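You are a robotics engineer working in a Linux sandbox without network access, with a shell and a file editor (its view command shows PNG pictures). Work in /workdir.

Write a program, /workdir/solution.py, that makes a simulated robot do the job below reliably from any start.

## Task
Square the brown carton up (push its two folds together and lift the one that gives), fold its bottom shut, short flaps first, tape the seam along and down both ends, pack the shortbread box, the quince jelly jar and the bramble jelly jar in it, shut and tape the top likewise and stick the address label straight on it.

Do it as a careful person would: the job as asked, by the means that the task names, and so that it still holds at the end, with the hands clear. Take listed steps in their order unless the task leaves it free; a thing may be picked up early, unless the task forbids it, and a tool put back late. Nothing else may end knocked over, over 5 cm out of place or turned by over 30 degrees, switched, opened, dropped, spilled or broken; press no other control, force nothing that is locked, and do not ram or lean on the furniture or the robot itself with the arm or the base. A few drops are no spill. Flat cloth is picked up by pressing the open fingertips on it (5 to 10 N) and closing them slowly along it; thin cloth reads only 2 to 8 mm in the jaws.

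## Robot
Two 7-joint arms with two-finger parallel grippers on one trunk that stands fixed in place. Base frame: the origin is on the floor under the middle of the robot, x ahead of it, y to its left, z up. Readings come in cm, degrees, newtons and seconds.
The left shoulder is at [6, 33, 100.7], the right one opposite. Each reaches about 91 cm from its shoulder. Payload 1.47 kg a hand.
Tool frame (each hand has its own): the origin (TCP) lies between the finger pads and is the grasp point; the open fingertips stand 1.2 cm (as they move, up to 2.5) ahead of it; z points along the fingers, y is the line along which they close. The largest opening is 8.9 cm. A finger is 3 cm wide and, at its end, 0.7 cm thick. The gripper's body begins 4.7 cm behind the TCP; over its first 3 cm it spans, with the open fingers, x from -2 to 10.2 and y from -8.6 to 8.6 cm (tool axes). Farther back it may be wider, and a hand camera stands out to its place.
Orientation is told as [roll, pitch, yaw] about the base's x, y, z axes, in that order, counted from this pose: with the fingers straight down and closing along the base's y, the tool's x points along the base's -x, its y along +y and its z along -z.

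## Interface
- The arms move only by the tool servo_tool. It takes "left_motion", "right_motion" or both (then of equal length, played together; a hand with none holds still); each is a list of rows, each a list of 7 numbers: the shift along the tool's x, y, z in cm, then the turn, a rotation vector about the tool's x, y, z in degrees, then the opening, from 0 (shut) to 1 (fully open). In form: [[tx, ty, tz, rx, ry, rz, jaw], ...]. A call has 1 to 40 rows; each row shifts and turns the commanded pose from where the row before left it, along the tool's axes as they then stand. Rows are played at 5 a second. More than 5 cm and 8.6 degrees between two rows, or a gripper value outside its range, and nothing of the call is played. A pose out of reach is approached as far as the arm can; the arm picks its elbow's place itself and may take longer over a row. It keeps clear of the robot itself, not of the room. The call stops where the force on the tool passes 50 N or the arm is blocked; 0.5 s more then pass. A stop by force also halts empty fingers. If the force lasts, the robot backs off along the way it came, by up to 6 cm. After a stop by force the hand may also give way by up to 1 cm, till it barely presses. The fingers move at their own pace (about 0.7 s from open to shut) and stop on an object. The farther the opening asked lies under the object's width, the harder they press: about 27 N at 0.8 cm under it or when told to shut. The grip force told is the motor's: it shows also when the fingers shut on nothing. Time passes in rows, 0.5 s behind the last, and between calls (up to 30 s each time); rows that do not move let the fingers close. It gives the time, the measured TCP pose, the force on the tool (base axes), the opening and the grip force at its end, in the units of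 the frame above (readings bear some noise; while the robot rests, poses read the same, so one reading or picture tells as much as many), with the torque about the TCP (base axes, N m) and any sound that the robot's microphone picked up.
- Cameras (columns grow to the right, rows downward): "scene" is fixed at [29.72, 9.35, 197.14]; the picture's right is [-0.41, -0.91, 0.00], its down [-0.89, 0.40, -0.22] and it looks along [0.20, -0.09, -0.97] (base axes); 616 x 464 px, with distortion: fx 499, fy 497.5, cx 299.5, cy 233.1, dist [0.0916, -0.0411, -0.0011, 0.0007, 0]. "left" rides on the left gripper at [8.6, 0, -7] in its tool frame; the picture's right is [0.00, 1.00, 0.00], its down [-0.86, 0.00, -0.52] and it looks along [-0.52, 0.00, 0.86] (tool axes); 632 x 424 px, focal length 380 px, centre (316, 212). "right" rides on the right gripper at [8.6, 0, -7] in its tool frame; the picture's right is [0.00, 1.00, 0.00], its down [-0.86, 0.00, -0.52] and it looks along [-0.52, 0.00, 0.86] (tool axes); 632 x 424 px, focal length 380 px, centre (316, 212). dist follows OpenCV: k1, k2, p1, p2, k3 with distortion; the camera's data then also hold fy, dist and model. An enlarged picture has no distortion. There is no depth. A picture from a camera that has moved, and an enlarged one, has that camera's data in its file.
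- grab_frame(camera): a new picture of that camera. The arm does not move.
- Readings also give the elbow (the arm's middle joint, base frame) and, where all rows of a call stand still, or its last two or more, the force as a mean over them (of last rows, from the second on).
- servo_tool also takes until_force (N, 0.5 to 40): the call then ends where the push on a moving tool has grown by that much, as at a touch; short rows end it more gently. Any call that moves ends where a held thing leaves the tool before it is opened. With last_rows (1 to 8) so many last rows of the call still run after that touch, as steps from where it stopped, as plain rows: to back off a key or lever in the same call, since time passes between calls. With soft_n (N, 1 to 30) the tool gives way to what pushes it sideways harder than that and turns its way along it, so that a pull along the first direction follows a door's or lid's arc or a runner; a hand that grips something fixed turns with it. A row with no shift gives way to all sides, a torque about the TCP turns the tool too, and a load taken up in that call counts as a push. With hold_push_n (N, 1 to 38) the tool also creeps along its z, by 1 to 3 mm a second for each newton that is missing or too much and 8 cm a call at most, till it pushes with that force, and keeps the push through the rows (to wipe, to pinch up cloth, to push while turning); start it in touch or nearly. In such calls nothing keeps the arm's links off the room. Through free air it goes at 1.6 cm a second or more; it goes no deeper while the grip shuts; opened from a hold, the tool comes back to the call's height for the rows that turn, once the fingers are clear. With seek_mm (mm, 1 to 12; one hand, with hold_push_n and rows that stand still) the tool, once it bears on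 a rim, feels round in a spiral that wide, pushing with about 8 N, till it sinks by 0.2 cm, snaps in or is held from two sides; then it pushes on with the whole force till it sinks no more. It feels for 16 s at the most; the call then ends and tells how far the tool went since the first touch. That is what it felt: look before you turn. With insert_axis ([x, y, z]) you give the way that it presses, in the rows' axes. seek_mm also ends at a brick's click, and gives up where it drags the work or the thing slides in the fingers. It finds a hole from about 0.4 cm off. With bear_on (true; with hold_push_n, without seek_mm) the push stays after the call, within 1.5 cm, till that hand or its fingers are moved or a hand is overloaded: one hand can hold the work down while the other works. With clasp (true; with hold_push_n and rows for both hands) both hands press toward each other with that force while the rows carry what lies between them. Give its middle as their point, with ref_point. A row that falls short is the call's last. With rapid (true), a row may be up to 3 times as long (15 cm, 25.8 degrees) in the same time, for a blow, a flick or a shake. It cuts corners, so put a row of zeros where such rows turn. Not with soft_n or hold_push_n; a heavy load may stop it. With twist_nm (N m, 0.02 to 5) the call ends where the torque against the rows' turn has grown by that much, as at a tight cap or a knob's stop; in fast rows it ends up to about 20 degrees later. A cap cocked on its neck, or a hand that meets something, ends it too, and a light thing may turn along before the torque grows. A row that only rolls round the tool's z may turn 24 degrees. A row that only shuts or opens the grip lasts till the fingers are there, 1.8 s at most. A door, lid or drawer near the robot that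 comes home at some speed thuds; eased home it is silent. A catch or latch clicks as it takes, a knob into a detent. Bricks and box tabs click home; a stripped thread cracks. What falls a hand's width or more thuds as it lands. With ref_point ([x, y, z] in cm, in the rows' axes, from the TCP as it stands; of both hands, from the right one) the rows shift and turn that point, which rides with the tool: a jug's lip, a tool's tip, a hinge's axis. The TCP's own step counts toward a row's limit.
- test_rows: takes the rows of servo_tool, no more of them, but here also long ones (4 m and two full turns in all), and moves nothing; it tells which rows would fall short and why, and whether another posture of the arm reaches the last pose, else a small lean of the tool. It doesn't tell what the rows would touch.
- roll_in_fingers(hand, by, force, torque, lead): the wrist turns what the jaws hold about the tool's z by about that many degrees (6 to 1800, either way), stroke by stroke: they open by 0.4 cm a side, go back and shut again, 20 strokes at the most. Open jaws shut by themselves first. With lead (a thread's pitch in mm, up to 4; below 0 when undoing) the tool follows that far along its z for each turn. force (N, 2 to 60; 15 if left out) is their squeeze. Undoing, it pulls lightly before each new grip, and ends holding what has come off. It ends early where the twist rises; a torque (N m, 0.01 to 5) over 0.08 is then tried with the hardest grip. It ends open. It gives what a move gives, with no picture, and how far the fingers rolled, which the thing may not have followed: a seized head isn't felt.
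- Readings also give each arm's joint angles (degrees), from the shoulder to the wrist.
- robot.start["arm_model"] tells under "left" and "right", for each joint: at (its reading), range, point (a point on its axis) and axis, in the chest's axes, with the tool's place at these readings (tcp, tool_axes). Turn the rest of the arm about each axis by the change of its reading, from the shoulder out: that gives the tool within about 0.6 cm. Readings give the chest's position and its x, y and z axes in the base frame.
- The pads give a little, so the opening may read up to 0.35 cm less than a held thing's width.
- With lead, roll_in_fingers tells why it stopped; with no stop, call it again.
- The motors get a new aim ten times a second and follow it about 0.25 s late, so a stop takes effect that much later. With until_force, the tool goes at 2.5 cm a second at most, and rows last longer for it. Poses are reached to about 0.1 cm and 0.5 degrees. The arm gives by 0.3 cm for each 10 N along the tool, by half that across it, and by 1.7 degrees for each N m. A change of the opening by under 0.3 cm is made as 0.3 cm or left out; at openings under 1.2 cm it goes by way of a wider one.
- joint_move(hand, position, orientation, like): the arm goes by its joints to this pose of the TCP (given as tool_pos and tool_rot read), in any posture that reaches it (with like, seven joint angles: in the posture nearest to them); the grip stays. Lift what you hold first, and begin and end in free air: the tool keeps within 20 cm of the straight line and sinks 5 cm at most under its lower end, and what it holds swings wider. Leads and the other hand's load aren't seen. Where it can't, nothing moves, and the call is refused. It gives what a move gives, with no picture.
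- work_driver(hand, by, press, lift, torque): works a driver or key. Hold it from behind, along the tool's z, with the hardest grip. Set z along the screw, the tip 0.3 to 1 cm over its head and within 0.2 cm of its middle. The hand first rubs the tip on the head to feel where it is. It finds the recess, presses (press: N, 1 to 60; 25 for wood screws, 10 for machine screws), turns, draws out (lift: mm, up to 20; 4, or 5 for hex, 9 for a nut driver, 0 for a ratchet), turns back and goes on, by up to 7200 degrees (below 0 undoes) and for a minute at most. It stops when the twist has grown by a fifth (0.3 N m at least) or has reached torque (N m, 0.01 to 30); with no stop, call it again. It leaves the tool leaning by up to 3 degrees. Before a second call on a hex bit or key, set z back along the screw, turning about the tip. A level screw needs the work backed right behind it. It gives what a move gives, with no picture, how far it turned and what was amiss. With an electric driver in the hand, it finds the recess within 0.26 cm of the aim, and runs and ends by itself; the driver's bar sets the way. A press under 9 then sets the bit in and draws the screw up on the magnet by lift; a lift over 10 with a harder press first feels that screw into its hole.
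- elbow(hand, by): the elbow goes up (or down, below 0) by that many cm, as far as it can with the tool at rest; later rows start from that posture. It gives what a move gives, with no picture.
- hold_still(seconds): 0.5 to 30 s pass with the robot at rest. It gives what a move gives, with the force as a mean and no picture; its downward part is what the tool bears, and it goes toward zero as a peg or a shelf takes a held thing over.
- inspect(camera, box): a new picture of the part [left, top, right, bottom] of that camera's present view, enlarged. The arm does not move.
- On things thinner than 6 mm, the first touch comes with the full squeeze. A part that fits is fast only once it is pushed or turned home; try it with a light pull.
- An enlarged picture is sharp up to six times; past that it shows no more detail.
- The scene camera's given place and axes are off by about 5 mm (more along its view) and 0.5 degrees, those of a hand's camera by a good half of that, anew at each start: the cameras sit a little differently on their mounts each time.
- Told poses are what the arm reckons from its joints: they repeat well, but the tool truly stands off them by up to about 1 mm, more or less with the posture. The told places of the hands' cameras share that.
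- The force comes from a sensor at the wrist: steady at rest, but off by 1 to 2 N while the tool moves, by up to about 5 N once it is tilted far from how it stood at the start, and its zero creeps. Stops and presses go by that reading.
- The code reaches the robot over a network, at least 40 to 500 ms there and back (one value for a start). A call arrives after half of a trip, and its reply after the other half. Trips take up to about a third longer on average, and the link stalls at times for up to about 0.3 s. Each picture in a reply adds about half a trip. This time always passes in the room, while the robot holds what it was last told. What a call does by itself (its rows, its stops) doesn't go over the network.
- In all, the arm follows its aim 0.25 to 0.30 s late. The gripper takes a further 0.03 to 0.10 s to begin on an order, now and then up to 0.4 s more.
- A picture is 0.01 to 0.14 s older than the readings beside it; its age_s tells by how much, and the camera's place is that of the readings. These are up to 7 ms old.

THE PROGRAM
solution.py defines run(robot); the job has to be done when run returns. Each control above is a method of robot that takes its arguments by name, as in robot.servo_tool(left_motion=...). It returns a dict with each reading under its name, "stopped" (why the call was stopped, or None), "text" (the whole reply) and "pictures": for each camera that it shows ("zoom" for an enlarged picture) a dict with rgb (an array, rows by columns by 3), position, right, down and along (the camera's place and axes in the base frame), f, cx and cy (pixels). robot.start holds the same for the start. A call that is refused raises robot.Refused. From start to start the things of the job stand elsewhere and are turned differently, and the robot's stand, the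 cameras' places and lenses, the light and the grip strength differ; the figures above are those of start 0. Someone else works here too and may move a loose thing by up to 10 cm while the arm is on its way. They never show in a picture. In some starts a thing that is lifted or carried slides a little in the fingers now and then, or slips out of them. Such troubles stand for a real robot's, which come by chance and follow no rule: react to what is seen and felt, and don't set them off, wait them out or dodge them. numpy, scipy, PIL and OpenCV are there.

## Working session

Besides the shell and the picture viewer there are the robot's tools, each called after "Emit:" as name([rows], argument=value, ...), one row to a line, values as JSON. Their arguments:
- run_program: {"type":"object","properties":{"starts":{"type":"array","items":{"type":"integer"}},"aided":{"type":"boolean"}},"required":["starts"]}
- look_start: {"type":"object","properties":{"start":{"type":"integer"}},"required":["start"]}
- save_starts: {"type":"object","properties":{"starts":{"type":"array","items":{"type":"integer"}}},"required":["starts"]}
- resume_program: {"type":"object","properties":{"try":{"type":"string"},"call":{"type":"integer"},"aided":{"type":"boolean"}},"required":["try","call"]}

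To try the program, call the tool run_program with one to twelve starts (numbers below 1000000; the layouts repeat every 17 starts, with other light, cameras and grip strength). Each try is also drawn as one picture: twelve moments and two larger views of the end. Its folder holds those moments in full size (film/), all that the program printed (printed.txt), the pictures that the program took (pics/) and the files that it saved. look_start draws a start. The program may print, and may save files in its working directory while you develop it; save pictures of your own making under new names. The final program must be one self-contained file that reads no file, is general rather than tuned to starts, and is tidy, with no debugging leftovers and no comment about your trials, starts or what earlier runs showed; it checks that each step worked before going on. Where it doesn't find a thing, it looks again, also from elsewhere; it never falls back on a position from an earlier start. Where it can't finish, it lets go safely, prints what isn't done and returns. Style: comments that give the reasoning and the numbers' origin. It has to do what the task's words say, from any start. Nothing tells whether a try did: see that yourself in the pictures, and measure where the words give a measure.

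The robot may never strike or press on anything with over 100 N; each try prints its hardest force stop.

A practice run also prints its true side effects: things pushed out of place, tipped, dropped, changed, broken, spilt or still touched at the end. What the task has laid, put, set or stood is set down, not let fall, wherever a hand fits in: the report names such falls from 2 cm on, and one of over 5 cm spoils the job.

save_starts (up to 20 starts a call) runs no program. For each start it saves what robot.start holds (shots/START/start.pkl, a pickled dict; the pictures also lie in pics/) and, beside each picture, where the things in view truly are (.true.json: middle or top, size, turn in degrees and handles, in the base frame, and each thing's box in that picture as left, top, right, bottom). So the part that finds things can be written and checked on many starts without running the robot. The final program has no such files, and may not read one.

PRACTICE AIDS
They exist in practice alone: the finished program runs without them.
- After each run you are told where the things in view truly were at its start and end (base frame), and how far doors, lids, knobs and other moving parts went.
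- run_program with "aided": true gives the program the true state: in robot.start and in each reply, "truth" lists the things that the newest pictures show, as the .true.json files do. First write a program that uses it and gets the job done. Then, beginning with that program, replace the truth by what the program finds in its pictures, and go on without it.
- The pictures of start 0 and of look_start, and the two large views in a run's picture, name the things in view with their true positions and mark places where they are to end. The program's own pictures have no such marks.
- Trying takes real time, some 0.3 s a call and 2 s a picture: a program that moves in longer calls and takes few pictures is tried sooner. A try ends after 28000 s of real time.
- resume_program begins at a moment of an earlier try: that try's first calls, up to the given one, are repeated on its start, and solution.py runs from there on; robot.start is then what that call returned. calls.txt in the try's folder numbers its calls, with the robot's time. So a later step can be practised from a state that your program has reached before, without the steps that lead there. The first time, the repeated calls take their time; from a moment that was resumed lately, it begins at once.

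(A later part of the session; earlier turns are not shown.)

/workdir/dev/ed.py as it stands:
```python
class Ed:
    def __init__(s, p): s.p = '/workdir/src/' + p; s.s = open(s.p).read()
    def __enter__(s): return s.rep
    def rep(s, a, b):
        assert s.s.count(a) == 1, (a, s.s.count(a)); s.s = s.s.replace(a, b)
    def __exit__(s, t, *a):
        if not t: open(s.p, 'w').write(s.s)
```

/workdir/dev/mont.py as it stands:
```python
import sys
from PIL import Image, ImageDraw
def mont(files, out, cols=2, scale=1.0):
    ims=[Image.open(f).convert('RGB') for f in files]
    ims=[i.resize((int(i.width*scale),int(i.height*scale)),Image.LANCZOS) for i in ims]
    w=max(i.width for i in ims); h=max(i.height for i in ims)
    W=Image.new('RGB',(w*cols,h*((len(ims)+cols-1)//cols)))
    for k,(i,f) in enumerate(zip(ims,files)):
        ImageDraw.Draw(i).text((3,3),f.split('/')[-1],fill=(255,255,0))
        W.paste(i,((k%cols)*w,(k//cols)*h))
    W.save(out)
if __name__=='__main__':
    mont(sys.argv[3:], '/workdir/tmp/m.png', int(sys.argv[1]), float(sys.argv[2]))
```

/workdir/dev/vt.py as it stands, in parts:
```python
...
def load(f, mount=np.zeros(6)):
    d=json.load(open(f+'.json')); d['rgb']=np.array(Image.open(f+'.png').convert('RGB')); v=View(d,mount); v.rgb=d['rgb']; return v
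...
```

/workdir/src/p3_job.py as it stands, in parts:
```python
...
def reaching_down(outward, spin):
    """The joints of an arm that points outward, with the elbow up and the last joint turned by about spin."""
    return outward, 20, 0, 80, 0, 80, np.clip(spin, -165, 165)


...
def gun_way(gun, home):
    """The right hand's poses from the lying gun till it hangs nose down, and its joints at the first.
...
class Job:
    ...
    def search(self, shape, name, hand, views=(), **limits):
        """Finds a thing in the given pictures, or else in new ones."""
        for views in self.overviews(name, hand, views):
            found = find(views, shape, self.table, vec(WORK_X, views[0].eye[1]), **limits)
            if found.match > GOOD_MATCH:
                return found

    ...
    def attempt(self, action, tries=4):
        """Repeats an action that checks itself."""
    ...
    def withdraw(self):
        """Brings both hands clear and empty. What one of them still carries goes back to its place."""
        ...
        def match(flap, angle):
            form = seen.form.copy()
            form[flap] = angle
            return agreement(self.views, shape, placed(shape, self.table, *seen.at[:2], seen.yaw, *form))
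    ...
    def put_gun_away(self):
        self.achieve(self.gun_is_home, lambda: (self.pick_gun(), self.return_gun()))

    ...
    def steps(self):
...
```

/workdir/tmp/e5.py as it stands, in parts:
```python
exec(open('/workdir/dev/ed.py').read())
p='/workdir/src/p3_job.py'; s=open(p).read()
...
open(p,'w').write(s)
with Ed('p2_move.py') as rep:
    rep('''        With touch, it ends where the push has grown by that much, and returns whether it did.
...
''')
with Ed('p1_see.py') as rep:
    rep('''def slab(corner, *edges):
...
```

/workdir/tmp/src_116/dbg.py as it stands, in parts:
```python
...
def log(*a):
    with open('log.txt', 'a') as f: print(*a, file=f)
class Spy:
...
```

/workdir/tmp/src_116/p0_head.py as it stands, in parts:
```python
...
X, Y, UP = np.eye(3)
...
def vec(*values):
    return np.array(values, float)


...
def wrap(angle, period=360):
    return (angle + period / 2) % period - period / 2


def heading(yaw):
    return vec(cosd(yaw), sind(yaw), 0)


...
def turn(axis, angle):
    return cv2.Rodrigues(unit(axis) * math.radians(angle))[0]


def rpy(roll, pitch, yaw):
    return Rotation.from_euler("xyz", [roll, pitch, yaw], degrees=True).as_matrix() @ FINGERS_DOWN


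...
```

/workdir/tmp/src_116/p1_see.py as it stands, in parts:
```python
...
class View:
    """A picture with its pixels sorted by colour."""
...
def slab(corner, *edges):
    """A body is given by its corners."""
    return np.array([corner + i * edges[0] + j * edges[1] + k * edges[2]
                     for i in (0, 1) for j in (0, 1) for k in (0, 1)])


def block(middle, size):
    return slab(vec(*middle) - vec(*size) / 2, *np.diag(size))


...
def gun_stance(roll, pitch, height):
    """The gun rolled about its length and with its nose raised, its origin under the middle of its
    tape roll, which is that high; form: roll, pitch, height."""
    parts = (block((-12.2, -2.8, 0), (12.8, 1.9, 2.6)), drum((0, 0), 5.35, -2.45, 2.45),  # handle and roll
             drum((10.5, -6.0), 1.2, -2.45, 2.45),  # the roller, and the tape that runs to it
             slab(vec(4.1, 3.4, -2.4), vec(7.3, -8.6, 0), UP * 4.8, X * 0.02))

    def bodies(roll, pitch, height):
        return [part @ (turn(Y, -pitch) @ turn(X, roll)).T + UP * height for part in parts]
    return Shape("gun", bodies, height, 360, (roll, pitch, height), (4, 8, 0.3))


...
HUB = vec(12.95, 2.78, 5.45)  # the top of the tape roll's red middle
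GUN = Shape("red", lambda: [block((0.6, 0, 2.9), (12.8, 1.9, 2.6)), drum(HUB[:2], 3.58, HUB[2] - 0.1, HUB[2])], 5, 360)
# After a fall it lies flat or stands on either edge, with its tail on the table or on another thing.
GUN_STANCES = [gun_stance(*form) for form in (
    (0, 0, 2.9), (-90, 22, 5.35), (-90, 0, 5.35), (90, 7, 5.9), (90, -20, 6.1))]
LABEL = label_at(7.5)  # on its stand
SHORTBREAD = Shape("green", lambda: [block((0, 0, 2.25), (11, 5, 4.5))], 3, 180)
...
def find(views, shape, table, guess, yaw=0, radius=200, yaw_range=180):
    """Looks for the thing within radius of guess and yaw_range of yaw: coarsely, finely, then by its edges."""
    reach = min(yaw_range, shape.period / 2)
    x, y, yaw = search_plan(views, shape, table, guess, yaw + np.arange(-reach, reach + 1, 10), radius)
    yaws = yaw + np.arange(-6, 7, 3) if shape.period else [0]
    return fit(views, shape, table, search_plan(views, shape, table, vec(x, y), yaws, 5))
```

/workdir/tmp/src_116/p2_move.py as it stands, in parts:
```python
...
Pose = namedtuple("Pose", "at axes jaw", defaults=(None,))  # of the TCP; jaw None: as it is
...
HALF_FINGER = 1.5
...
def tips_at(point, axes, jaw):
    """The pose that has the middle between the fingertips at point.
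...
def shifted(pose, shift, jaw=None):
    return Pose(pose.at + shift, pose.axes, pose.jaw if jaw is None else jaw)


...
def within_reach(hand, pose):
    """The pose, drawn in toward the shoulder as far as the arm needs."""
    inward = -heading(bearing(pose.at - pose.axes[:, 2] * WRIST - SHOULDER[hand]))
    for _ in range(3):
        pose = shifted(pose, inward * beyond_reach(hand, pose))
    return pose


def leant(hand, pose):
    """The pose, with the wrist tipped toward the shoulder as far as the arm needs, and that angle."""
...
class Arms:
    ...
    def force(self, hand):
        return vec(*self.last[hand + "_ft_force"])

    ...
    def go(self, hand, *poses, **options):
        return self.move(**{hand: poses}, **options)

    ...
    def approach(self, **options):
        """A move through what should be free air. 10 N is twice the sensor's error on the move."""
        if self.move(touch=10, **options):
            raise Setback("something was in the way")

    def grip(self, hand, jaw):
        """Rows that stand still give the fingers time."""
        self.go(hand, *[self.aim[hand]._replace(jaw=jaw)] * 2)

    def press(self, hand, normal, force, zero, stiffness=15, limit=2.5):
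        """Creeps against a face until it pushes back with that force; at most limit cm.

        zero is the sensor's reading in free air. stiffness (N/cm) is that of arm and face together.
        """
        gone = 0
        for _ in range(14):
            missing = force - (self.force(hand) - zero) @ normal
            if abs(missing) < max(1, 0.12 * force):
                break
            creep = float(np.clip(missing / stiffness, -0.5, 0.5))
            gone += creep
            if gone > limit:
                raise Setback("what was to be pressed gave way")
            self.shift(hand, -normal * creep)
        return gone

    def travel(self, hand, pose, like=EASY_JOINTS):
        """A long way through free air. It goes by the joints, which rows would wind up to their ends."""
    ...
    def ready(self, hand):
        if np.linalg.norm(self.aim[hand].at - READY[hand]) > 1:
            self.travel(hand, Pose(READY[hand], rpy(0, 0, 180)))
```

```bash
cd /workdir; python - <<'EOF'
exec(open('/workdir/dev/ed.py').read())
with Ed('p2_move.py') as rep:
    rep('''    def press(self, hand, normal, force, zero, stiffness=15, limit=2.5):
        """Creeps against a face until it pushes back with that force; at most limit cm.
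''', '''    def press(self, hand, normal, force, zero, stiffness=15):
        """Creeps against a face until it pushes back with that force, and returns how far it went.
''')
    rep('''            if gone > limit:
''', '''            if gone > 1.7 + force / 6:  # the gap it begins with, and the give of a stretched arm
''')
EOF
cat > src/x15.py <<'EOF'
def run(robot):
    global SPY
    SPY = Spy(robot); job = Job(SPY); job.steps(); arms = job.arms
    job.withdraw()
    def on_edge(side, spin, dx):
        g = job.gun; p = gun_way(g, g)[0][0]
        arms.go("right", shifted(p, UP * 7)); arms.go("right", p, step=1); arms.grip("right", 0); p = p._replace(jaw=0)
        R = turn(UP, spin) @ turn(heading(g.yaw), side * 80)
        R = turn(np.cross(heading(g.yaw + spin), UP), 8 if side < 0 else 3) @ R
        q = Pose(vec(dx, p.at[1] + 3, job.table + 14), R @ p.axes)
        arms.go("right", shifted(p, UP * 20)); arms.travel("right", Pose(q.at + UP * 12, turn(UP, spin) @ p.axes), reaching_down(10, wrap(10 - g.yaw - spin - 180 + side * 40) - side * 40))
        arms.go("right", q, step=2, swing=6)
        arms.go("right", shifted(q, -UP * (9.3 if side > 0 else 7)), step=1)
        arms.grip("right", 0.4); arms.go("right", within_reach("right", shifted(arms.aim["right"], -q.axes[:, 2] * 10)), step=3)
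        arms.go("right", within_reach("right", shifted(arms.aim["right"], UP * 22))); arms.ready("right")
    def far(x, dy, spin):
        g = job.gun; a = g.at + turn(UP, g.yaw) @ HUB; b = vec(x, job.gun_home.at[1] + dy, a[2])
        mid = vec(74, a[1], a[2])
        spots = [a] + [mid, mid + vec(-4, -3, 0)] * int(abs(spin) / 20) + [mid, b]
        def st(k, up):
            s = min(1, k / max(1, len(spots) - 2))
            axes = rpy(0, 12, 180 + 10 + spin * (s - 1))
            if k == len(spots) - 1: axes = rpy(0, 5 + leant("right", Pose(b + UP * 3, axes))[1] + 12, 190)
            return within_reach("right", tips_at(spots[k] + UP * up + axes[:, 0] * HALF_FINGER, axes, 0.55))
        arms.travel("right", st(0, 20)); arms.approach(right=[st(0, 8), st(0, 1)], step=1)
        d = arms.press("right", UP, 14, arms.force("right")) - 1
        arms.go("right", *[st(k, -d) for k in range(len(spots))], step=1, swing=4)
        arms.go("right", within_reach("right", shifted(arms.aim["right"], UP * 20))); arms.ready("right")
    for kind, *case in CASES:
        try:
            job.attempt(job.find_gun); job.gun_home = job.gun_home or job.gun
            log('==== make', kind, case)
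            (on_edge if kind == 'e' else far)(*case)
        except Setback as e:
            log('==== emulation trouble', e); arms.grip('right', 1); job.withdraw()
        log('==== case', kind, case)
        try: job.put_gun_away(); log('==== ok', np.round(job.gun.at - job.gun_home.at, 1), round(job.gun.yaw - job.gun_home.yaw))
        except Failed as e: print('FAILED', case, e); log('==== FAILED', e); break
        job.withdraw()
EOF
cp src/x15.py tmp/x15a.py; echo "CASES = [('e', -1, 0, 52), ('f', 86, 8, 0), ('e', -1, -25, 52), ('e', 1, 0, 52), ('f', 84, -8, -60), ('e', 1, 20, 54), ('e', -1, 25, 52)]" >> tmp/x15a.py; src/mk from=116:215:3 ../tmp/x15a.py
```

```text
116_start215 call 155
```

Emit:
resume_program(try="116_start215", call=155)

```text
start 215: the program ran to its end; ended at 497 s after 63 calls; force stops 0; side effects: none; picture: runs/118_start215/film.png
truly, at the start (base frame, cm): brown carton middle [63.3, 10.5, 74.2], turned -78.0 degrees; shortbread box middle [75.7, 28.1, 76.2], turned -73.0 degrees; brown carton inside top [59.4, 9.7, 80.3], turned -78.0 degrees; quince jelly jar middle [62.1, 31.0, 77.0], turned -106.0 degrees; bramble jelly jar middle [61.1, 40.5, 77.0], turned 42.0 degrees; address label middle [59.4, -41.9, 81.5], turned -114.0 degrees; brown carton left bottom flap middle [55.3, 13.4, 74.8], turned to 0.0 degrees (shut 90.0, open 0.0); brown carton left wall middle [62.4, 14.9, 74.8], turned to 2.0 degrees (shut 90.0, open 0.0); brown carton front bottom flap middle [55.8, 8.9, 74.2], turned to 0.0 degrees (shut 90.0, open 0.0); brown carton left top flap middle [69.5, 16.4, 74.8], turned to 0.0 degrees (shut 90.0, open 0.0); brown carton front top flap middle [70.8, 12.0, 74.2], turned to 0.0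 degrees (shut 90.0, open 0.0); brown carton back bottom flap middle [58.3, -2.8, 75.0], turned to 0.0 degrees (shut 90.0, open 0.0); brown carton back wall middle [65.7, -1.3, 75.0], turned to 178.0 degrees (shut 90.0, open 0.0); brown carton back top flap middle [73.2, 0.3, 75.0], turned to 0.0 degrees (shut 90.0, open 0.0)
truly, at the end (base frame, cm): brown carton middle [54.3, 4.2, 84.6], turned -90.0 degrees; shortbread box middle [75.7, 28.1, 76.2], turned -73.0 degrees; brown carton inside top [60.5, 4.2, 88.6], turned -90.0 degrees; quince jelly jar middle [69.1, 37.9, 77.0], turned -106.0 degrees; bramble jelly jar middle [61.1, 40.5, 77.0], turned 42.0 degrees; address label middle [59.4, -41.9, 81.5], turned -114.0 degrees; brown carton left bottom flap middle [60.5, 11.7, 89.0], turned to 86.6 degrees (shut 90.0, open 0.0); brown carton left wall middle [60.5, 14.8, 84.6], turned to 89.0 degrees (shut 90.0, open 0.0); red tape gun middle [61.4, -28.6, 76.7], turned 4.0 degrees; brown carton front bottom flap middle [56.6, 4.2, 91.3], turned to 47.3 degrees (shut 90.0, open 0.0); brown carton back bottom flap middle [64.3, 4.0, 91.1], turned to 51.9 degrees (shut 90.0, open 0.0); label stand middle [61.9, -43.0, 77.7], turned -114.0 degrees; brown carton right bottom flap middle [60.6, -3.5, 89.0], turned to 87.0 degrees (shut 90.0, open 0.0); brown carton right wall middle [60.6, -6.6, 84.6], turned to 89.0 degrees (shut 90.0, open 0.0); brown carton left top flap middle [60.5, 14.8, 77.4], turned to 0.0 degrees (shut 90.0, open 0.0); brown carton back wall middle [66.7, 4.0, 84.6], turned to 91.0 degrees (shut 90.0, open 0.0)
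truly, parts that move: brown carton left bottom flap turns from 90 (shut) to 0 (open) degrees: 0 at the start, 0 to 114.1 on the way, 86.6 at the end; brown carton left wall turns from 90 (shut) to 0 (open) degrees: 2 at the start, 2 to 135 on the way, 89 at the end; brown carton front bottom flap turns from 90 (shut) to 0 (open) degrees: 0 at the start, 0 to 90.5 on the way, 47.3 at the end; brown carton left top flap turns from 90 (shut) to 0 (open) degrees: 0 at the start, 0 to 0 on the way, 0 at the end; brown carton front top flap turns from 90 (shut) to 0 (open) degrees: 0 at the start, -0.1 to 6.3 on the way, 1.3 at the end; brown carton back bottom flap turns from 90 (shut) to 0 (open) degrees: 0 at the start, 0 to 91.6 on the way, 51.9 at the end; brown carton back wall turns from 90 (shut) to 0 (open) degrees: 178 at the start, 45 to 178 on the way, 91 at the end; brown carton back top flap turns from 90 (shut) to 0 (open) degrees: 0 at the start, -5.5 to 1.5 on the way, 0 at the end
FAILED [-1, 0, 52] the tape gun is not to be seen
```

```bash
cd /workdir; src/lg 118 155 300 j | grep -v "FIT card" | grep -v PIC | cut -c1-190 | head -90
```

```text
156 [350] find_gun:1511 R 61.6,-26.4,97.1 F -0,-0,0 w8.9 j -5,18,14,94,-4,69,-175
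   FIT red lv5.0 [] -> [62.69, -26.39] 4.9 [] m1.00
==== make e [-1, 0, 52]
158 [353] on_edge:2127 R 65.5,-26.2,84.2 F 0,-0,0 w5.3 j -2,32,10,94,-7,54,-174
159 [356] on_edge:2127 R 65.5,-26.2,77.2 F 0,-0,1 w5.3 j -4,39,12,96,-11,46,-172
160 [358] on_edge:2127 R 65.5,-26.3,77.2 F -1,-1,3 w2.2 j -4,39,12,96,-11,46,-172
161 [360] on_edge:2131 R 65.3,-26.3,96.9 F -0,-0,-5 w2.2 j -6,26,16,82,-8,73,-174
162 REFUSED joint_move ['on_edge:2131', 'run:2153'] it found no way there; nothing moved
163 [362] on_edge:2131 R 54.8,-31.1,112.1 F -0,-1,-4 w2.2 j -66,10,75,88,-10,90,-175
164 [370] on_edge:2131 R 52.0,-23.1,100.0 F 0,-0,-4 w2.2 j -82,-26,82,111,27,74,166
165 [374] on_edge:2132 R 52.1,-23.2,88.4 F 1,-1,-4 w2.2 j -82,-116,84,103,37,84,175 right hand out of reach, approached as far as the arm can: row 14 (row 14: joint 2, 7 at its end (1 is at 
166 [375] on_edge:2133 R 52.1,-23.3,88.0 F 1,-1,-4 w2.2 j -82,-116,84,103,38,84,175 right hand out of reach, approached as far as the arm can: row 1 (row 1: joint 2, 7 at its end (1 is at th
167 [376] on_edge:2133 R 52.1,-23.3,87.6 F 1,-1,-4 w2.2 j -82,-116,85,103,38,84,175 right hand out of reach, approached as far as the arm can: row 2 (row 2: joint 2, 7 at its end (1 is at th
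168 [377] on_edge:2133 R 52.1,-23.3,87.3 F 1,-1,-4 w2.2 j -82,-116,85,103,38,84,176 right hand out of reach, approached as far as the arm can: row 1 (row 1: joint 2, 7 at its end (1 is at th
==== emulation trouble the arm met something or fell short
169 [379] run:2155 R 52.1,-23.3,87.3 F 1,-1,0 w8.8 j -82,-116,85,103,38,84,176
!!  Setback the arm met something or fell short ['run:2153', 'on_edge:2133', 'go:578', 'move:568']
170 [382] withdraw:891 R 51.7,-19.5,102.1 F 1,-0,0 w8.8 j -86,-102,73,98,24,88,168
171 [387] withdraw:896 R 55.0,-31.0,106.0 F 0,0,0 w8.8 j -4,2,7,99,-0,79,3
==== case e [-1, 0, 52]
172 [391] find_gun:1511 R 61.5,-26.5,97.1 F -0,-0,0 w8.8 j -7,18,16,95,-5,68,-175
   FIT red lv5.0 [] -> [48.46, -22.71] 4.9 [] m0.23
174 [397] overviews:786 R 46.8,-30.0,113.0 F 1,-0,0 w8.8 j 10,-45,-4,147,-13,33,14
176 [399] overviews:786 R 55.0,-31.0,106.0 F 0,-0,0 w8.8 j 4,2,-1,99,0,79,2
   FIT gun lv2.9 [0.0, 0.0, 3.0] -> [60.16, -17.81] 154.9 [2.1, 18.6, 2.9] m0.19
   FIT gun lv5.3 [-90.0, 22.0, 5.0] -> [62.58, -21.94] 173.3 [-89.5, 14.1, 5.4] m0.27
   FIT gun lv5.3 [-90.0, 0.0, 5.0] -> [63.47, -20.89] 164.8 [-98.4, 9.5, 5.2] m0.33
   FIT gun lv5.9 [90.0, 7.0, 6.0] -> [62.14, -20.49] 165.4 [77.4, 6.6, 5.9] m0.30
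   FIT gun lv6.1 [90.0, -20.0, 6.0] -> [66.82, -22.92] -17.2 [88.3, -17.2, 6.1] m0.19
177 [404] search_gun:1535 R 53.5,-26.9,101.4 F 1,-0,0 w8.8 j -8,-22,20,148,62,9,-37
179 [407] search_gun:1535 R 55.0,-31.1,106.0 F -0,-0,0 w8.8 j -5,2,7,99,-0,79,2
180 [409] search_gun:1535 R 53.5,-16.1,101.2 F 1,-1,0 w8.8 j -25,-22,47,141,-38,18,52
182 [412] search_gun:1535 R 55.0,-31.0,106.0 F 0,-0,0 w8.8 j -6,2,8,99,-0,79,2
   FIT gun lv2.9 [0.0, 0.0, 3.0] -> [63.53, -21.99] 154.4 [-1.8, -6.5, 3.1] m0.16
   FIT gun lv5.3 [-90.0, 22.0, 5.0] -> [63.22, -22.27] 183.7 [-85.2, 33.6, 5.1] m0.30
   FIT gun lv5.3 [-90.0, 0.0, 5.0] -> [54.46, -17.19] -22.8 [-78.3, -2.7, 5.5] m0.16
   FIT gun lv5.9 [90.0, 7.0, 6.0] -> [62.54, -22.25] 3.7 [88.1, 12.0, 5.7] m0.20
   FIT gun lv6.1 [90.0, -20.0, 6.0] -> [67.1, -21.58] -5.2 [79.8, -44.2, 5.7] m0.22
183 [417] lay_gun_flat:1577 R 63.2,-22.2,103.6 F -0,-0,-0 w8.8 j 11,22,-0,77,0,81,7
184 [418] lay_gun_flat:1578 R 63.3,-22.3,91.8 F 0,-0,-0 w8.8 j 10,24,0,94,0,63,7
185 [423] lay_gun_flat:1579 R 63.4,-22.3,82.5 F 0,0,1 w8.8 j 10,31,0,99,0,50,7 stopped in row 15 (right hand): the force on the tool changed by as much as was asked; the commanded pose now l
186 [425] lay_gun_flat:1580 R 63.3,-22.3,82.6 F 0,0,3 w6.0 j 10,30,0,100,0,50,6
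187 [429] lay:1568 R 66.5,-30.6,84.6 F 1,-1,-4 w5.9 j 20,27,-12,110,-52,36,14
188 [432] lay:1569 R 66.5,-30.5,82.3 F 1,-1,-3 w5.9 j 21,30,-12,110,-54,35,17 stopped in row 8 (right hand): the force on the tool changed by as much as was asked; the commanded pose now lie
189 [433] lay:1571 R 66.5,-30.5,82.5 F -0,0,2 w7.1 j 21,30,-12,110,-54,35,17
190 [436] lay:1572 R 63.8,-27.1,87.8 F 1,-1,0 w7.1 j 24,20,-10,114,-51,42,15
191 [437] lay:1573 R 63.7,-27.2,103.9 F 1,-1,0 w7.1 j 24,8,-7,104,-41,59,-2
192 [439] find_gun:1511 R 72.3,-23.5,97.1 F 0,0,0 w7.1 j 9,46,-2,50,2,84,3
193 [441] find_gun:1511 R 72.3,-23.5,97.1 F 0,-0,0 w8.9 j 9,45,-2,50,2,84,3
   FIT red lv5.0 [] -> [64.96, -33.07] 153.1 [] m0.06
195 [444] overviews:786 R 46.8,-30.1,113.0 F 1,-0,0 w8.9 j 5,-45,0,148,-6,33,9
197 [447] overviews:786 R 55.1,-31.0,106.0 F 0,-0,-0 w8.9 j 5,2,-2,99,0,79,2
   FIT gun lv2.9 [0.0, 0.0, 3.0] -> [65.0, -36.06] -159.9 [1.1, 3.4, 2.9] m0.07
   FIT gun lv5.3 [-90.0, 22.0, 5.0] -> [66.36, -33.05] 183.8 [-87.5, 22.0, 5.4] m0.10
   FIT gun lv5.3 [-90.0, 0.0, 5.0] -> [55.03, -29.67] -14.3 [-89.5, 1.1, 5.3] m0.11
   FIT gun lv5.9 [90.0, 7.0, 6.0] -> [58.13, -30.28] -15.0 [89.8, 12.9, 5.9] m0.13
   FIT gun lv6.1 [90.0, -20.0, 6.0] -> [63.51, -31.51] -13.7 [90.7, -35.7, 6.0] m0.18
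198 [451] search_gun:1535 R 53.5,-37.6,101.4 F 1,0,0 w8.9 j 4,-22,-9,148,55,14,-48
200 [454] search_gun:1535 R 55.0,-31.0,106.0 F 0,0,0 w8.9 j -0,2,3,100,0,78,2
201 [456] search_gun:1535 R 53.5,-26.8,101.2 F 1,-1,0 w8.9 j 0,-21,6,147,-55,14,51
203 [459] search_gun:1535 R 54.9,-31.0,106.1 F 0,0,0 w8.9 j 5,2,-3,99,0,79,2
   FIT gun lv2.9 [0.0, 0.0, 3.0] -> [64.95, -35.69] -156.1 [0.3, -10.7, 2.9] m0.07
   FIT gun lv5.3 [-90.0, 22.0, 5.0] -> [63.96, -34.46] -144.9 [-89.5, 40.1, 5.4] m0.11
   FIT gun lv5.3 [-90.0, 0.0, 5.0] -> [50.01, -27.55] 159.6 [-91.0, 8.3, 5.3] m0.10
   FIT gun lv5.9 [90.0, 7.0, 6.0] -> [63.64, -30.14] -9.2 [93.0, 8.2, 5.9] m0.14
   FIT gun lv6.1 [90.0, -20.0, 6.0] -> [63.96, -30.82] -15.5 [88.1, -19.6, 5.8] m0.13
204 [465] overviews:786 R 46.7,-55.0,113.0 F 1,-0,0 w8.9 j -8,-32,-24,135,16,37,-42
206 [468] overviews:786 R 54.9,-31.1,106.0 F 0,0,0 w8.9 j 1,2,1,99,-0,79,2
   FIT gun lv2.9 [0.0, 0.0, 3.0] -> [66.65, -27.48] -144.3 [-0.6, 0.6, 2.9] m0.08
   FIT gun lv5.3 [-90.0, 22.0, 5.0] -> [64.76, -35.6] -171.7 [-90.3, 27.8, 5.3] m0.09
   FIT gun lv5.3 [-90.0, 0.0, 5.0] -> [60.49, -31.56] -2.6 [-89.9, 1.9, 5.4] m0.13
   FIT gun lv5.9 [90.0, 7.0, 6.0] -> [64.48, -29.96] 165.8 [92.7, 1.5, 5.9] m0.08
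   FIT gun lv6.1 [90.0, -20.0, 6.0] -> [65.15, -30.51] 2.3 [89.9, -16.8, 6.1] m0.15
207 [473] search_gun:1535 R 55.2,-36.7,101.3 F 1,-0,0 w8.9 j 4,-18,-7,145,56,13,-48
209 [477] search_gun:1535 R 55.0,-31.1,106.0 F 0,0,0 w8.9 j 0,2,2,99,-0,78,2
210 [479] search_gun:1535 R 55.2,-25.9,101.2 F 1,-0,0 w8.9 j -8,-18,15,144,-52,13,50
212 [482] search_gun:1535 R 55.0,-31.0,106.0 F 0,0,0 w8.9 j -3,2,5,99,-0,79,2
   FIT gun lv2.9 [0.0, 0.0, 3.0] -> [64.64, -35.77] -157.3 [0.5, -8.9, 3.0] m0.07
   FIT gun lv5.3 [-90.0, 22.0, 5.0] -> [64.23, -33.99] -144.9 [-91.1, 41.6, 5.2] m0.11
   FIT gun lv5.3 [-90.0, 0.0, 5.0] -> [65.23, -32.24] -151.9 [-87.6, 1.9, 5.4] m0.06
   FIT gun lv5.9 [90.0, 7.0, 6.0] -> [61.91, -29.99] -11.6 [90.1, -3.5, 5.7] m0.15
   FIT gun lv6.1 [90.0, -20.0, 6.0] -> [64.09, -30.8] -18.3 [85.7, -21.8, 5.9] m0.13
213 [487] overviews:786 R 46.8,-8.0,113.0 F 1,-0,0 w8.9 j -1,-31,34,131,-12,38,42
215 [490] overviews:786 R 55.0,-31.1,106.0 F 0,0,0 w8.9 j -7,2,10,99,-0,78,2
   FIT gun lv2.9 [0.0, 0.0, 3.0] -> [65.71, -38.56] -153.5 [-0.1, -0.2, 2.9] m0.05
   FIT gun lv5.3 [-90.0, 22.0, 5.0] -> [46.12, -26.25] -182.0 [-88.8, 26.1, 5.3] m0.08
   FIT gun lv5.3 [-90.0, 0.0, 5.0] -> [37.9, -26.53] -177.4 [-88.4, 8.7, 5.3] m0.06
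   FIT gun lv5.9 [90.0, 7.0, 6.0] -> [46.66, -28.97] -172.9 [92.0, 13.9, 5.9] m0.08
   FIT gun lv6.1 [90.0, -20.0, 6.0] -> [44.95, -27.08] -169.2 [90.7, -18.2, 6.1] m0.10
216 [494] overviews:786 R 46.8,-42.0,113.0 F 1,-0,0 w8.9 j -18,-42,2,145,22,36,-30
```

View /workdir/runs/118_start215/film.png

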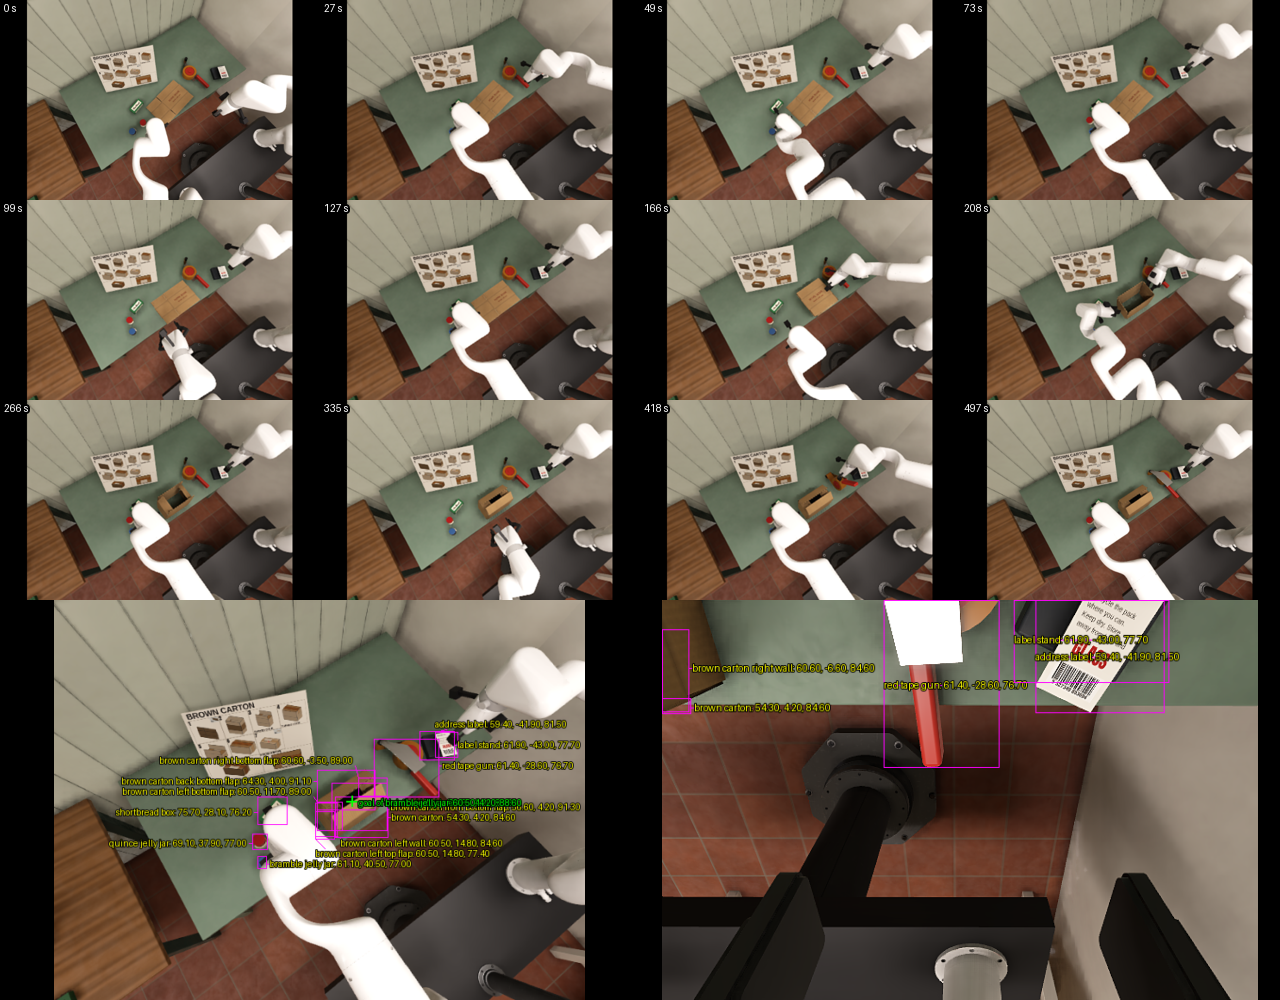

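```bash
cd /workdir; python dev/mont.py 3 0.7 runs/118_start215/v173_right.png runs/118_start215/v178_right.png runs/118_start215/v181_right.png runs/116_start215/v523_right.png runs/116_start215/v528_right.png runs/116_start215/v531_right.png runs/118_start215/v196_right.png runs/118_start215/v199_right.png runs/118_start215/v202_right.png; grep -l "lay_gun_flat" runs/*/log.txt | tr '\n' ' '; ls dev
```

```text
runs/092_start123/log.txt runs/095_start30/log.txt runs/096_start18/log.txt runs/097_start33/log.txt runs/098_start27/log.txt runs/108_start134/log.txt runs/109_start126/log.txt runs/116_start215/log.txt runs/118_start215/log.txt col.py
crop.py
e1.py
e10.py
e11.py
e12.py
e13.py
e14.py
e15.py
e16.py
e17.py
e18.py
e19.py
e2.py
e20.py
e21.py
e22.py
e23.py
e24.py
e25.py
e26.py
e27.py
e28.py
e29.py
e3.py
e30.py
e31.py
e32.py
e33.py
e34.py
e35.py
e36.py
e37.py
e38.py
e39.py
e4.py
e40.py
e5.py
e6.py
e7.py
e8.py
e9.py
ed.py
eg.py
ends.py
fm.py
gunx.py
hd.py
k1.py
k2.py
k3.py
k4.py
k5.py
k6.py
k7.py
kin.py
lay.py
lay2.py
lib.py
lib0.py
mc.py
mk
mont.py
pk.py
pr
steps.py
v1.py
v2.py
v3.py
v4.py
v5.py
v6.py
vt.py
```

View /workdir/tmp/m.png

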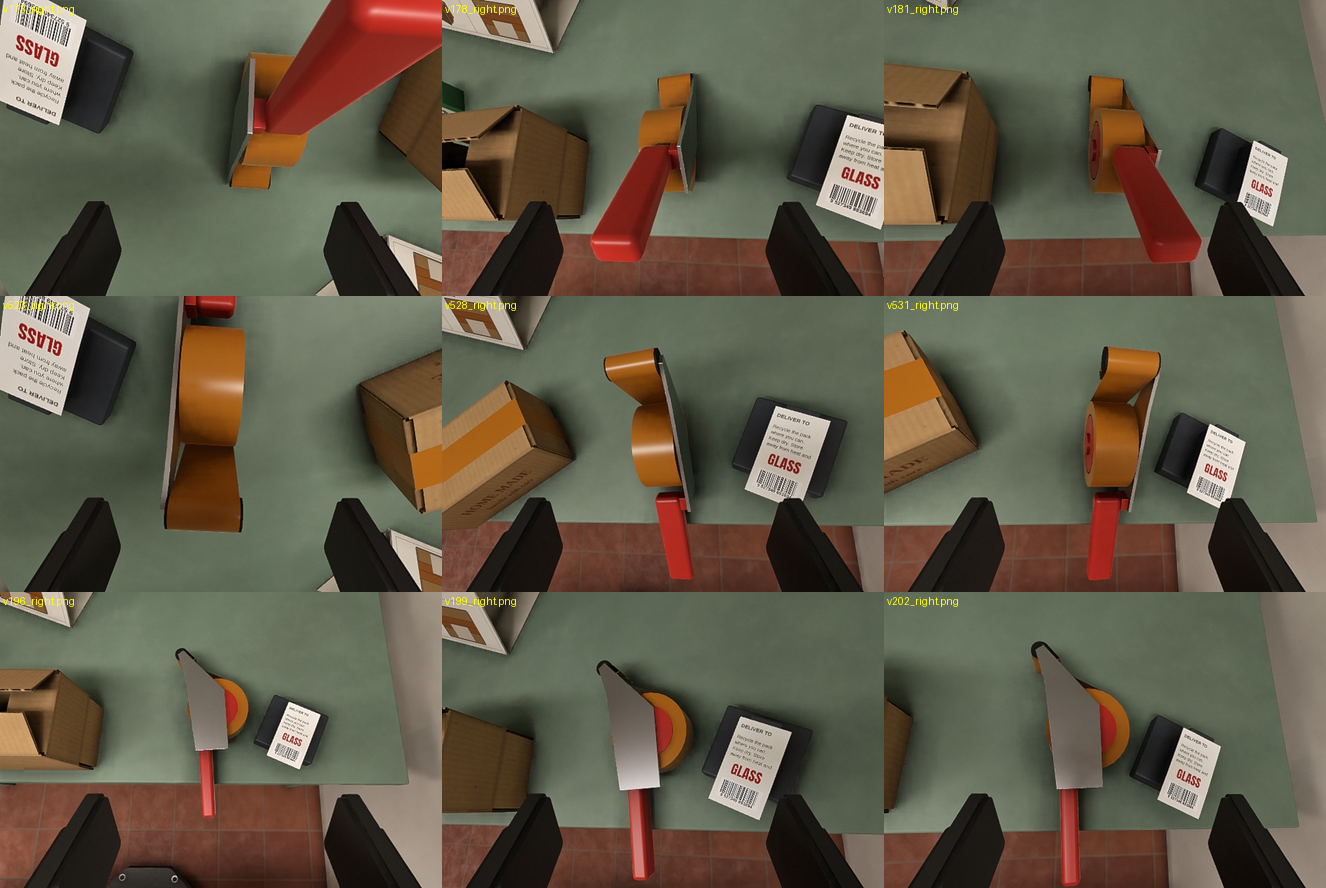

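```bash
cd /workdir; python - <<'EOF'
import glob,re
n=0;full=0
for d in sorted(glob.glob('/workdir/runs/*_start*')):
    try: L=open(d+'/log.txt').read().split('\n')
    except: continue
    if int(d.split('/')[-1][:3])<80: continue
    if any(l.startswith('===== 0') for l in L) and any(l.startswith('===== 3') for l in L): full+=1
    for i,l in enumerate(L):
        if l.startswith('!!') and 'right hand lost' in l and 'label' not in l:
            prev=[x for x in L[:i] if re.match(r'\d+ \[',x)][-1]
            m=re.search(r'(\S+) R (\S+)',prev)
            fits=[x.strip() for x in L[i:i+60] if 'FIT gun' in x or 'FIT red lv5.0' in x]
            best=fits[0] if fits else ''
            g=[x for x in fits if 'FIT gun' in x][5:10]
            if g and float(best.split('m')[-1])<0.72: best=max(g,key=lambda x: float(x.split('m')[-1]))
            print(d.split('/')[-1], m and m.groups(), 'thud' in prev, best[4:110])
print(full)
EOF
```

```text
084_start28 ('pick_gun:1425', '69.8,-13.6,95.8') False red lv5.0 [] -> [59.57, -16.61] 8.2 [] m0.16
089_start34 ('return_gun:1493', '60.9,-16.0,95.3') False 
090_start112 ('pick_gun:1467', '70.3,-9.1,95.1') False red lv5.0 [] -> [59.27, -11.39] 9.0 [] m0.15
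090_start5 ('pick_gun:1467', '66.1,-50.7,106.3') True red lv5.0 [] -> [68.5, -66.0] -29.4 [] m0.00
091_start123 None False red lv5.0 [] -> [58.0, -34.0] -19.4 [] m0.00
096_start18 ('lay:1478', '68.5,-9.0,91.9') False gun lv2.9 [0.0, 0.0, 3.0] -> [61.82, -3.08] -165.3 [2.2, -0.8, 3.0] m0.62
097_start33 ('lay:1478', '66.1,-50.0,91.5') False gun lv5.3 [-90.0, 0.0, 5.0] -> [66.25, -49.77] 90.7 [-95.2, -3.2, 5.3] m0.55
105_start117 ('pick_gun:1539', '69.7,-9.2,98.5') False gun lv2.9 [0.0, 0.0, 3.0] -> [72.11, -4.78] -141.0 [-0.5, -3.3, 2.8] m0.71
109_start126 ('return_gun:1592', '62.3,-5.8,96.7') False gun lv2.9 [0.0, 0.0, 3.0] -> [42.0, -32.5] 137.0 [0.0, 0.0, 2.9] m0.00
109_start126 ('return_gun:1592', '62.6,-5.6,96.7') False gun lv2.9 [0.0, 0.0, 3.0] -> [42.0, -32.5] 137.0 [0.0, 0.0, 2.9] m0.00
109_start126 ('return_gun:1592', '64.7,-4.9,97.4') False gun lv2.9 [0.0, 0.0, 3.0] -> [64.96, 1.03] -69.0 [-2.0, 0.7, 3.0] m0.66
111_start34 ('pick_gun:1551', '61.8,-23.9,88.0') False red lv5.0 [] -> [59.79, -28.49] 6.8 [] m1.00
116_start215 ('return_gun:1654', '66.0,-22.6,99.4') True gun lv5.3 [-90.0, 22.0, 5.0] -> [62.05, -27.99] 0.2 [-93.0, 34.3, 5.3] m0.44
116_start222 ('return_gun:1654', '66.0,-17.7,100.2') True gun lv2.9 [0.0, 0.0, 3.0] -> [81.16, -17.1] 138.3 [-1.2, -0.5, 2.7] m0.80
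89
```

```bash
cd /workdir; cat dev/lib.py | head -40; python dev/mont.py 2 1.0 runs/118_start215/v199_right.png runs/118_start215/v211_right.png; for r in 092_start123 095_start30 096_start18 097_start33 098_start27 108_start134 109_start126 105_start117; do echo $r $(grep -B0 -E "PIC.*search_gun" runs/$r/log.txt | awk '{print $3}' | tr '\n' ' '); done
```

```text
import math, time, json, warnings, re
warnings.simplefilter("ignore")
import numpy as np
import cv2
from scipy.spatial.transform import Rotation as Rot
from PIL import Image

R0 = np.diag([-1.0, 1.0, -1.0])
UP = np.array([0., 0., 1.])
def rpy(r, p, y):
    return Rot.from_euler('xyz', [r, p, y], degrees=True).as_matrix() @ R0
def to_rpy(R):
    return Rot.from_matrix(R @ R0).as_euler('xyz', degrees=True)
def unit(a):
    a = np.array(a, float); return a / np.linalg.norm(a)
def rot(axis, deg):
    return cv2.Rodrigues(unit(axis) * math.radians(deg))[0]
def V(*a): return np.array(a, float)
def sind(a): return math.sin(math.radians(a))
def cosd(a): return math.cos(math.radians(a))
def frame(z, x):
    z = unit(z); x = unit(np.array(x, float) - z * np.dot(x, z))
    return np.column_stack([x, np.cross(z, x), z])
def tip_len(jaw):
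    half = jaw * 4.44
    return -3.04 + math.sqrt(5.5 ** 2 - (half - 0.9) ** 2) + (0.07 if jaw < .2 else 0.05)
def tcp(tip, R, jaw):
    return np.array(tip, float) - R[:, 2] * tip_len(jaw)

def log(*a):
    with open('log.txt', 'a') as f: print(*a, file=f)

class Bot:
    def __init__(s, robot):
        s.r = robot; s.last = robot.start; s.cmd = {}; s.verbose = True; s.T = {}; s.holding = False; s.joints = False
        s.jaw = {h: min(1, robot.start[h + '_grip_width'] / 8.88) for h in ('left', 'right')}
        for h in s.jaw:
            s.cmd[h] = s.pose(h)
            if robot.start[h + '_grasp_force'] > 5: s.jaw[h] = 0
    def pose(s, h):
092_start123 v446_right v449_right
095_start30 v116_right v119_right
096_start18 v100_right v103_right v119_right v122_right
097_start33 v113_right v116_right v132_right v135_right
098_start27 v102_right v105_right
108_start134 v235_right v238_right
109_start126 v273_right v276_right v297_right v300_right v321_right v324_right v369_right v372_right v408_right v411_right
105_start117 v497_right v500_right
```

View /workdir/tmp/m.png

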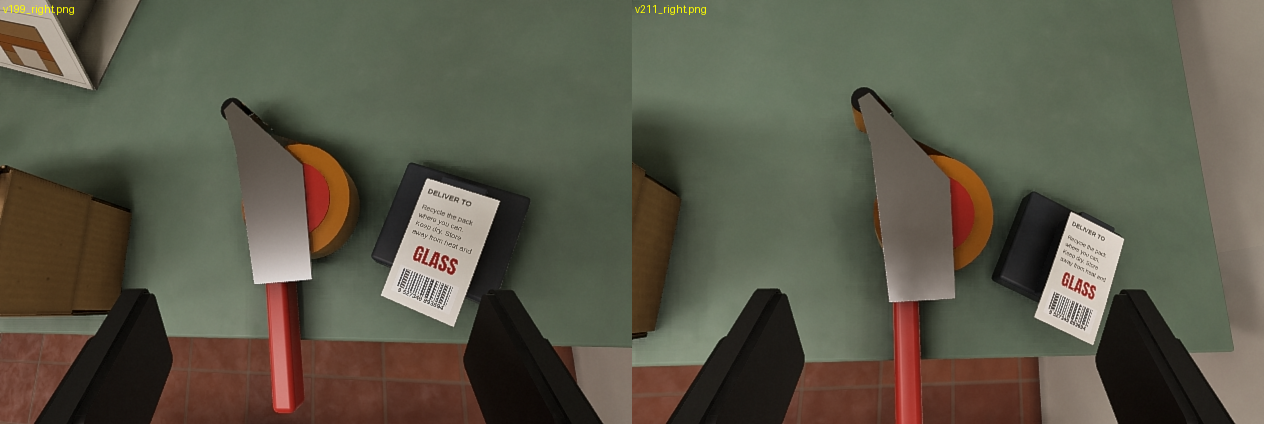

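```bash
cd /workdir; python - <<'EOF'
exec(open('/workdir/dev/ed.py').read())
with Ed('p1_see.py') as rep:
    rep('''             slab(vec(4.1, 3.4, -2.4), vec(7.3, -8.6, 0), UP * 4.8, X * 0.02))

''', '''             slab(vec(4.1, 3.4, -2.4), vec(7.3, -8.6, 0), UP * 4.8, X * 0.02))
    if roll == 180:  # all that the plate leaves in view
        parts = block((-13.2, -2.8, 0), (10.8, 1.9, 2.6)), parts[1][parts[1][:, 1] > 1]

''')
    rep('''# After a fall it lies flat or stands on either edge, with its tail on the table or on another thing.
GUN_STANCES = [gun_stance(*form) for form in (
    (0, 0, 2.9), (-90, 22, 5.35), (-90, 0, 5.35), (90, 7, 5.9), (90, -20, 6.1))]
''', '''# After a fall it lies on its plate or its face, or stands on either edge, with its tail on the
# table, on another thing or in the air.
GUN_STANCES = [gun_stance(*form) for form in ((0, 0, 2.9), (180, 0, 3.0), (-90, 22, 5.35), (-90, 0, 5.35),
                                              (-90, -58, 5.35), (90, 7, 5.9), (90, -20, 6.1))]
''')
EOF
cat > dev/st.py <<'EOF'
import json, sys, glob, re, numpy as np
from PIL import Image
exec(open('/workdir/src/p0_head.py').read() + open('/workdir/src/p1_see.py').read())
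def V(p):
    d = json.load(open(p + '.json')); d['rgb'] = np.array(Image.open(p + '.png').convert('RGB')); return View(d, np.zeros(6))
for r in sys.argv[1:]:
    d = glob.glob('/workdir/runs/' + r + '*')[0]
    pics = re.findall(r'PIC (\S+) (search_gun|overviews)', open(d + '/log.txt').read())
    for i, (p, w) in enumerate(pics):
        if w == 'overviews' and i + 2 < len(pics) and pics[i + 1][1] == 'search_gun':
            v = V(f'{d}/{p}')
            a = [find([v], s, 74, vec(69.5, v.eye[1]), radius=40) for s in GUN_STANCES]; g = max(a, key=lambda f: f.match)
            vs = [V(f'{d}/{q}') for q, _ in pics[i + 1:i + 3]]
            b = [find(vs, s, 74, g.at, radius=12) for s in GUN_STANCES]; h = max(b, key=lambda f: f.match)
            print(r, p, ' '.join(f'{f.match:.2f}' for f in a), '|', ' '.join(f'{f.match:.2f}' for f in b), '|', h.at[:2].round(1), round(h.yaw), h.form.round(1))
EOF
python dev/st.py 118 116_start215 092_start123 095_start30 096_start18 097_start33 098_start27 108_start134 109_start126 105_start117 117
```

```text
118 v175_right 0.20 0.21 0.37 0.29 0.44 0.31 0.39 | 0.15 0.15 0.27 0.15 0.25 0.20 0.20 | [ 63.  -22.3] 184 [-86.1  27.6   5.3]
118 v196_right 0.08 0.79 0.11 0.11 0.18 0.13 0.17 | 0.07 0.66 0.10 0.12 0.09 0.14 0.14 | [ 65.  -29.3] 4 [181.7   4.9   3.3]
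118 v205_right 0.08 0.86 0.09 0.15 0.11 0.09 0.16 | 0.07 0.63 0.11 0.07 0.08 0.08 0.13 | [ 65.  -29.3] 4 [181.6   4.5   3.2]
116_start215 v525_right 0.16 0.20 0.33 0.42 0.63 0.30 0.45 | 0.13 0.14 0.44 0.25 0.22 0.32 0.21 | [ 61.9 -28. ] 0 [-92.5  33.9   5.5]
092_start123 v443_right 0.18 0.23 0.35 0.10 0.22 0.17 0.19 | 0.18 0.25 0.45 0.45 0.18 0.27 0.27 | [ 78.8 -17.5] -141 [-91.4  21.1   5.3]
095_start30 v113_right 0.25 0.15 0.66 0.66 0.46 0.30 0.45 | 0.28 0.22 0.60 0.60 0.35 0.40 0.40 | [ 70.  -25.8] 88 [-93.8  14.7   5.4]
096_start18 v097_right 0.19 0.17 0.44 0.16 0.18 0.20 0.19 | 0.17 0.15 0.47 0.47 0.22 0.26 0.27 | [70.3 -5.2] -118 [-87.5  21.1   5.4]
096_start18 v116_right 0.67 0.14 0.29 0.49 0.35 0.22 0.32 | 0.63 0.17 0.28 0.23 0.26 0.25 0.22 | [61.7 -3.1] -165 [ 1.6 -1.   3. ]
097_start33 v110_right 0.30 0.32 0.40 0.56 0.50 0.42 0.42 | 0.21 0.25 0.32 0.55 0.35 0.41 0.41 | [ 66.  -49.7] 93 [-95.6  -2.8   5.4]
097_start33 v129_right 0.17 0.20 0.40 0.56 0.49 0.42 0.44 | 0.20 0.26 0.37 0.55 0.35 0.40 0.42 | [ 66.2 -49.5] 91 [-95.3  -2.8   5.3]
098_start27 v099_right 0.20 0.18 0.72 0.55 0.36 0.50 0.50 | 0.16 0.20 0.40 0.17 0.13 0.21 0.22 | [ 56.  -28.3] -157 [-91.2  21.6   5. ]
108_start134 v232_right 0.18 0.20 0.28 0.18 0.16 0.16 0.17 | 0.18 0.21 0.44 0.50 0.33 0.33 0.34 | [74.4 -9.2] -112 [-82.9  17.    4.9]
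109_start126 v270_right 0.19 0.19 0.16 0.29 0.06 0.07 0.28 | 0.20 0.32 0.41 0.41 0.13 0.29 0.27 | [61.   7.4] -42 [-88.7  28.4   5.3]
109_start126 v294_right 0.21 0.18 0.10 0.25 0.15 0.32 0.32 | 0.22 0.35 0.48 0.48 0.14 0.34 0.29 | [60.5  6.4] -49 [-89.4  25.9   5.3]
109_start126 v318_right 0.18 0.21 0.00 0.28 0.18 0.13 0.20 | 0.15 0.18 0.40 0.21 0.12 0.26 0.26 | [60.6  6.5] -48 [-88.7  25.8   5.2]
109_start126 v366_right 0.17 0.19 0.33 0.33 0.18 0.20 0.25 | 0.20 0.21 0.48 0.23 0.23 0.32 0.32 | [63.6  8.1] -59 [-87.6  20.9   5.3]
109_start126 v405_right 0.33 0.22 0.43 0.14 0.37 0.25 0.25 | 0.66 0.20 0.20 0.20 0.23 0.37 0.44 | [64.9  1.1] -69 [-1.4 -0.2  3. ]
105_start117 v494_right 0.68 0.19 0.49 0.37 0.25 0.27 0.20 | 0.70 0.17 0.31 0.23 0.29 0.28 0.22 | [71.7 -4.7] -141 [-0.9 -3.5  2.7]
117 v436_right 0.67 0.14 0.48 0.52 0.27 0.30 0.25 | 0.78 0.22 0.33 0.27 0.20 0.25 0.26 | [ 81.2 -17.1] 138 [-0.9 -0.6  2.9]
117 v461_right 0.65 0.15 0.47 0.43 0.27 0.29 0.25 | 0.80 0.21 0.34 0.26 0.21 0.25 0.25 | [ 80.9 -17.2] 138 [-1.4 -0.7  2.9]
117 v486_right 0.65 0.14 0.47 0.50 0.27 0.29 0.23 | 0.79 0.22 0.34 0.26 0.20 0.25 0.25 | [ 80.7 -17.2] 137 [-0.7 -0.5  2.8]
```

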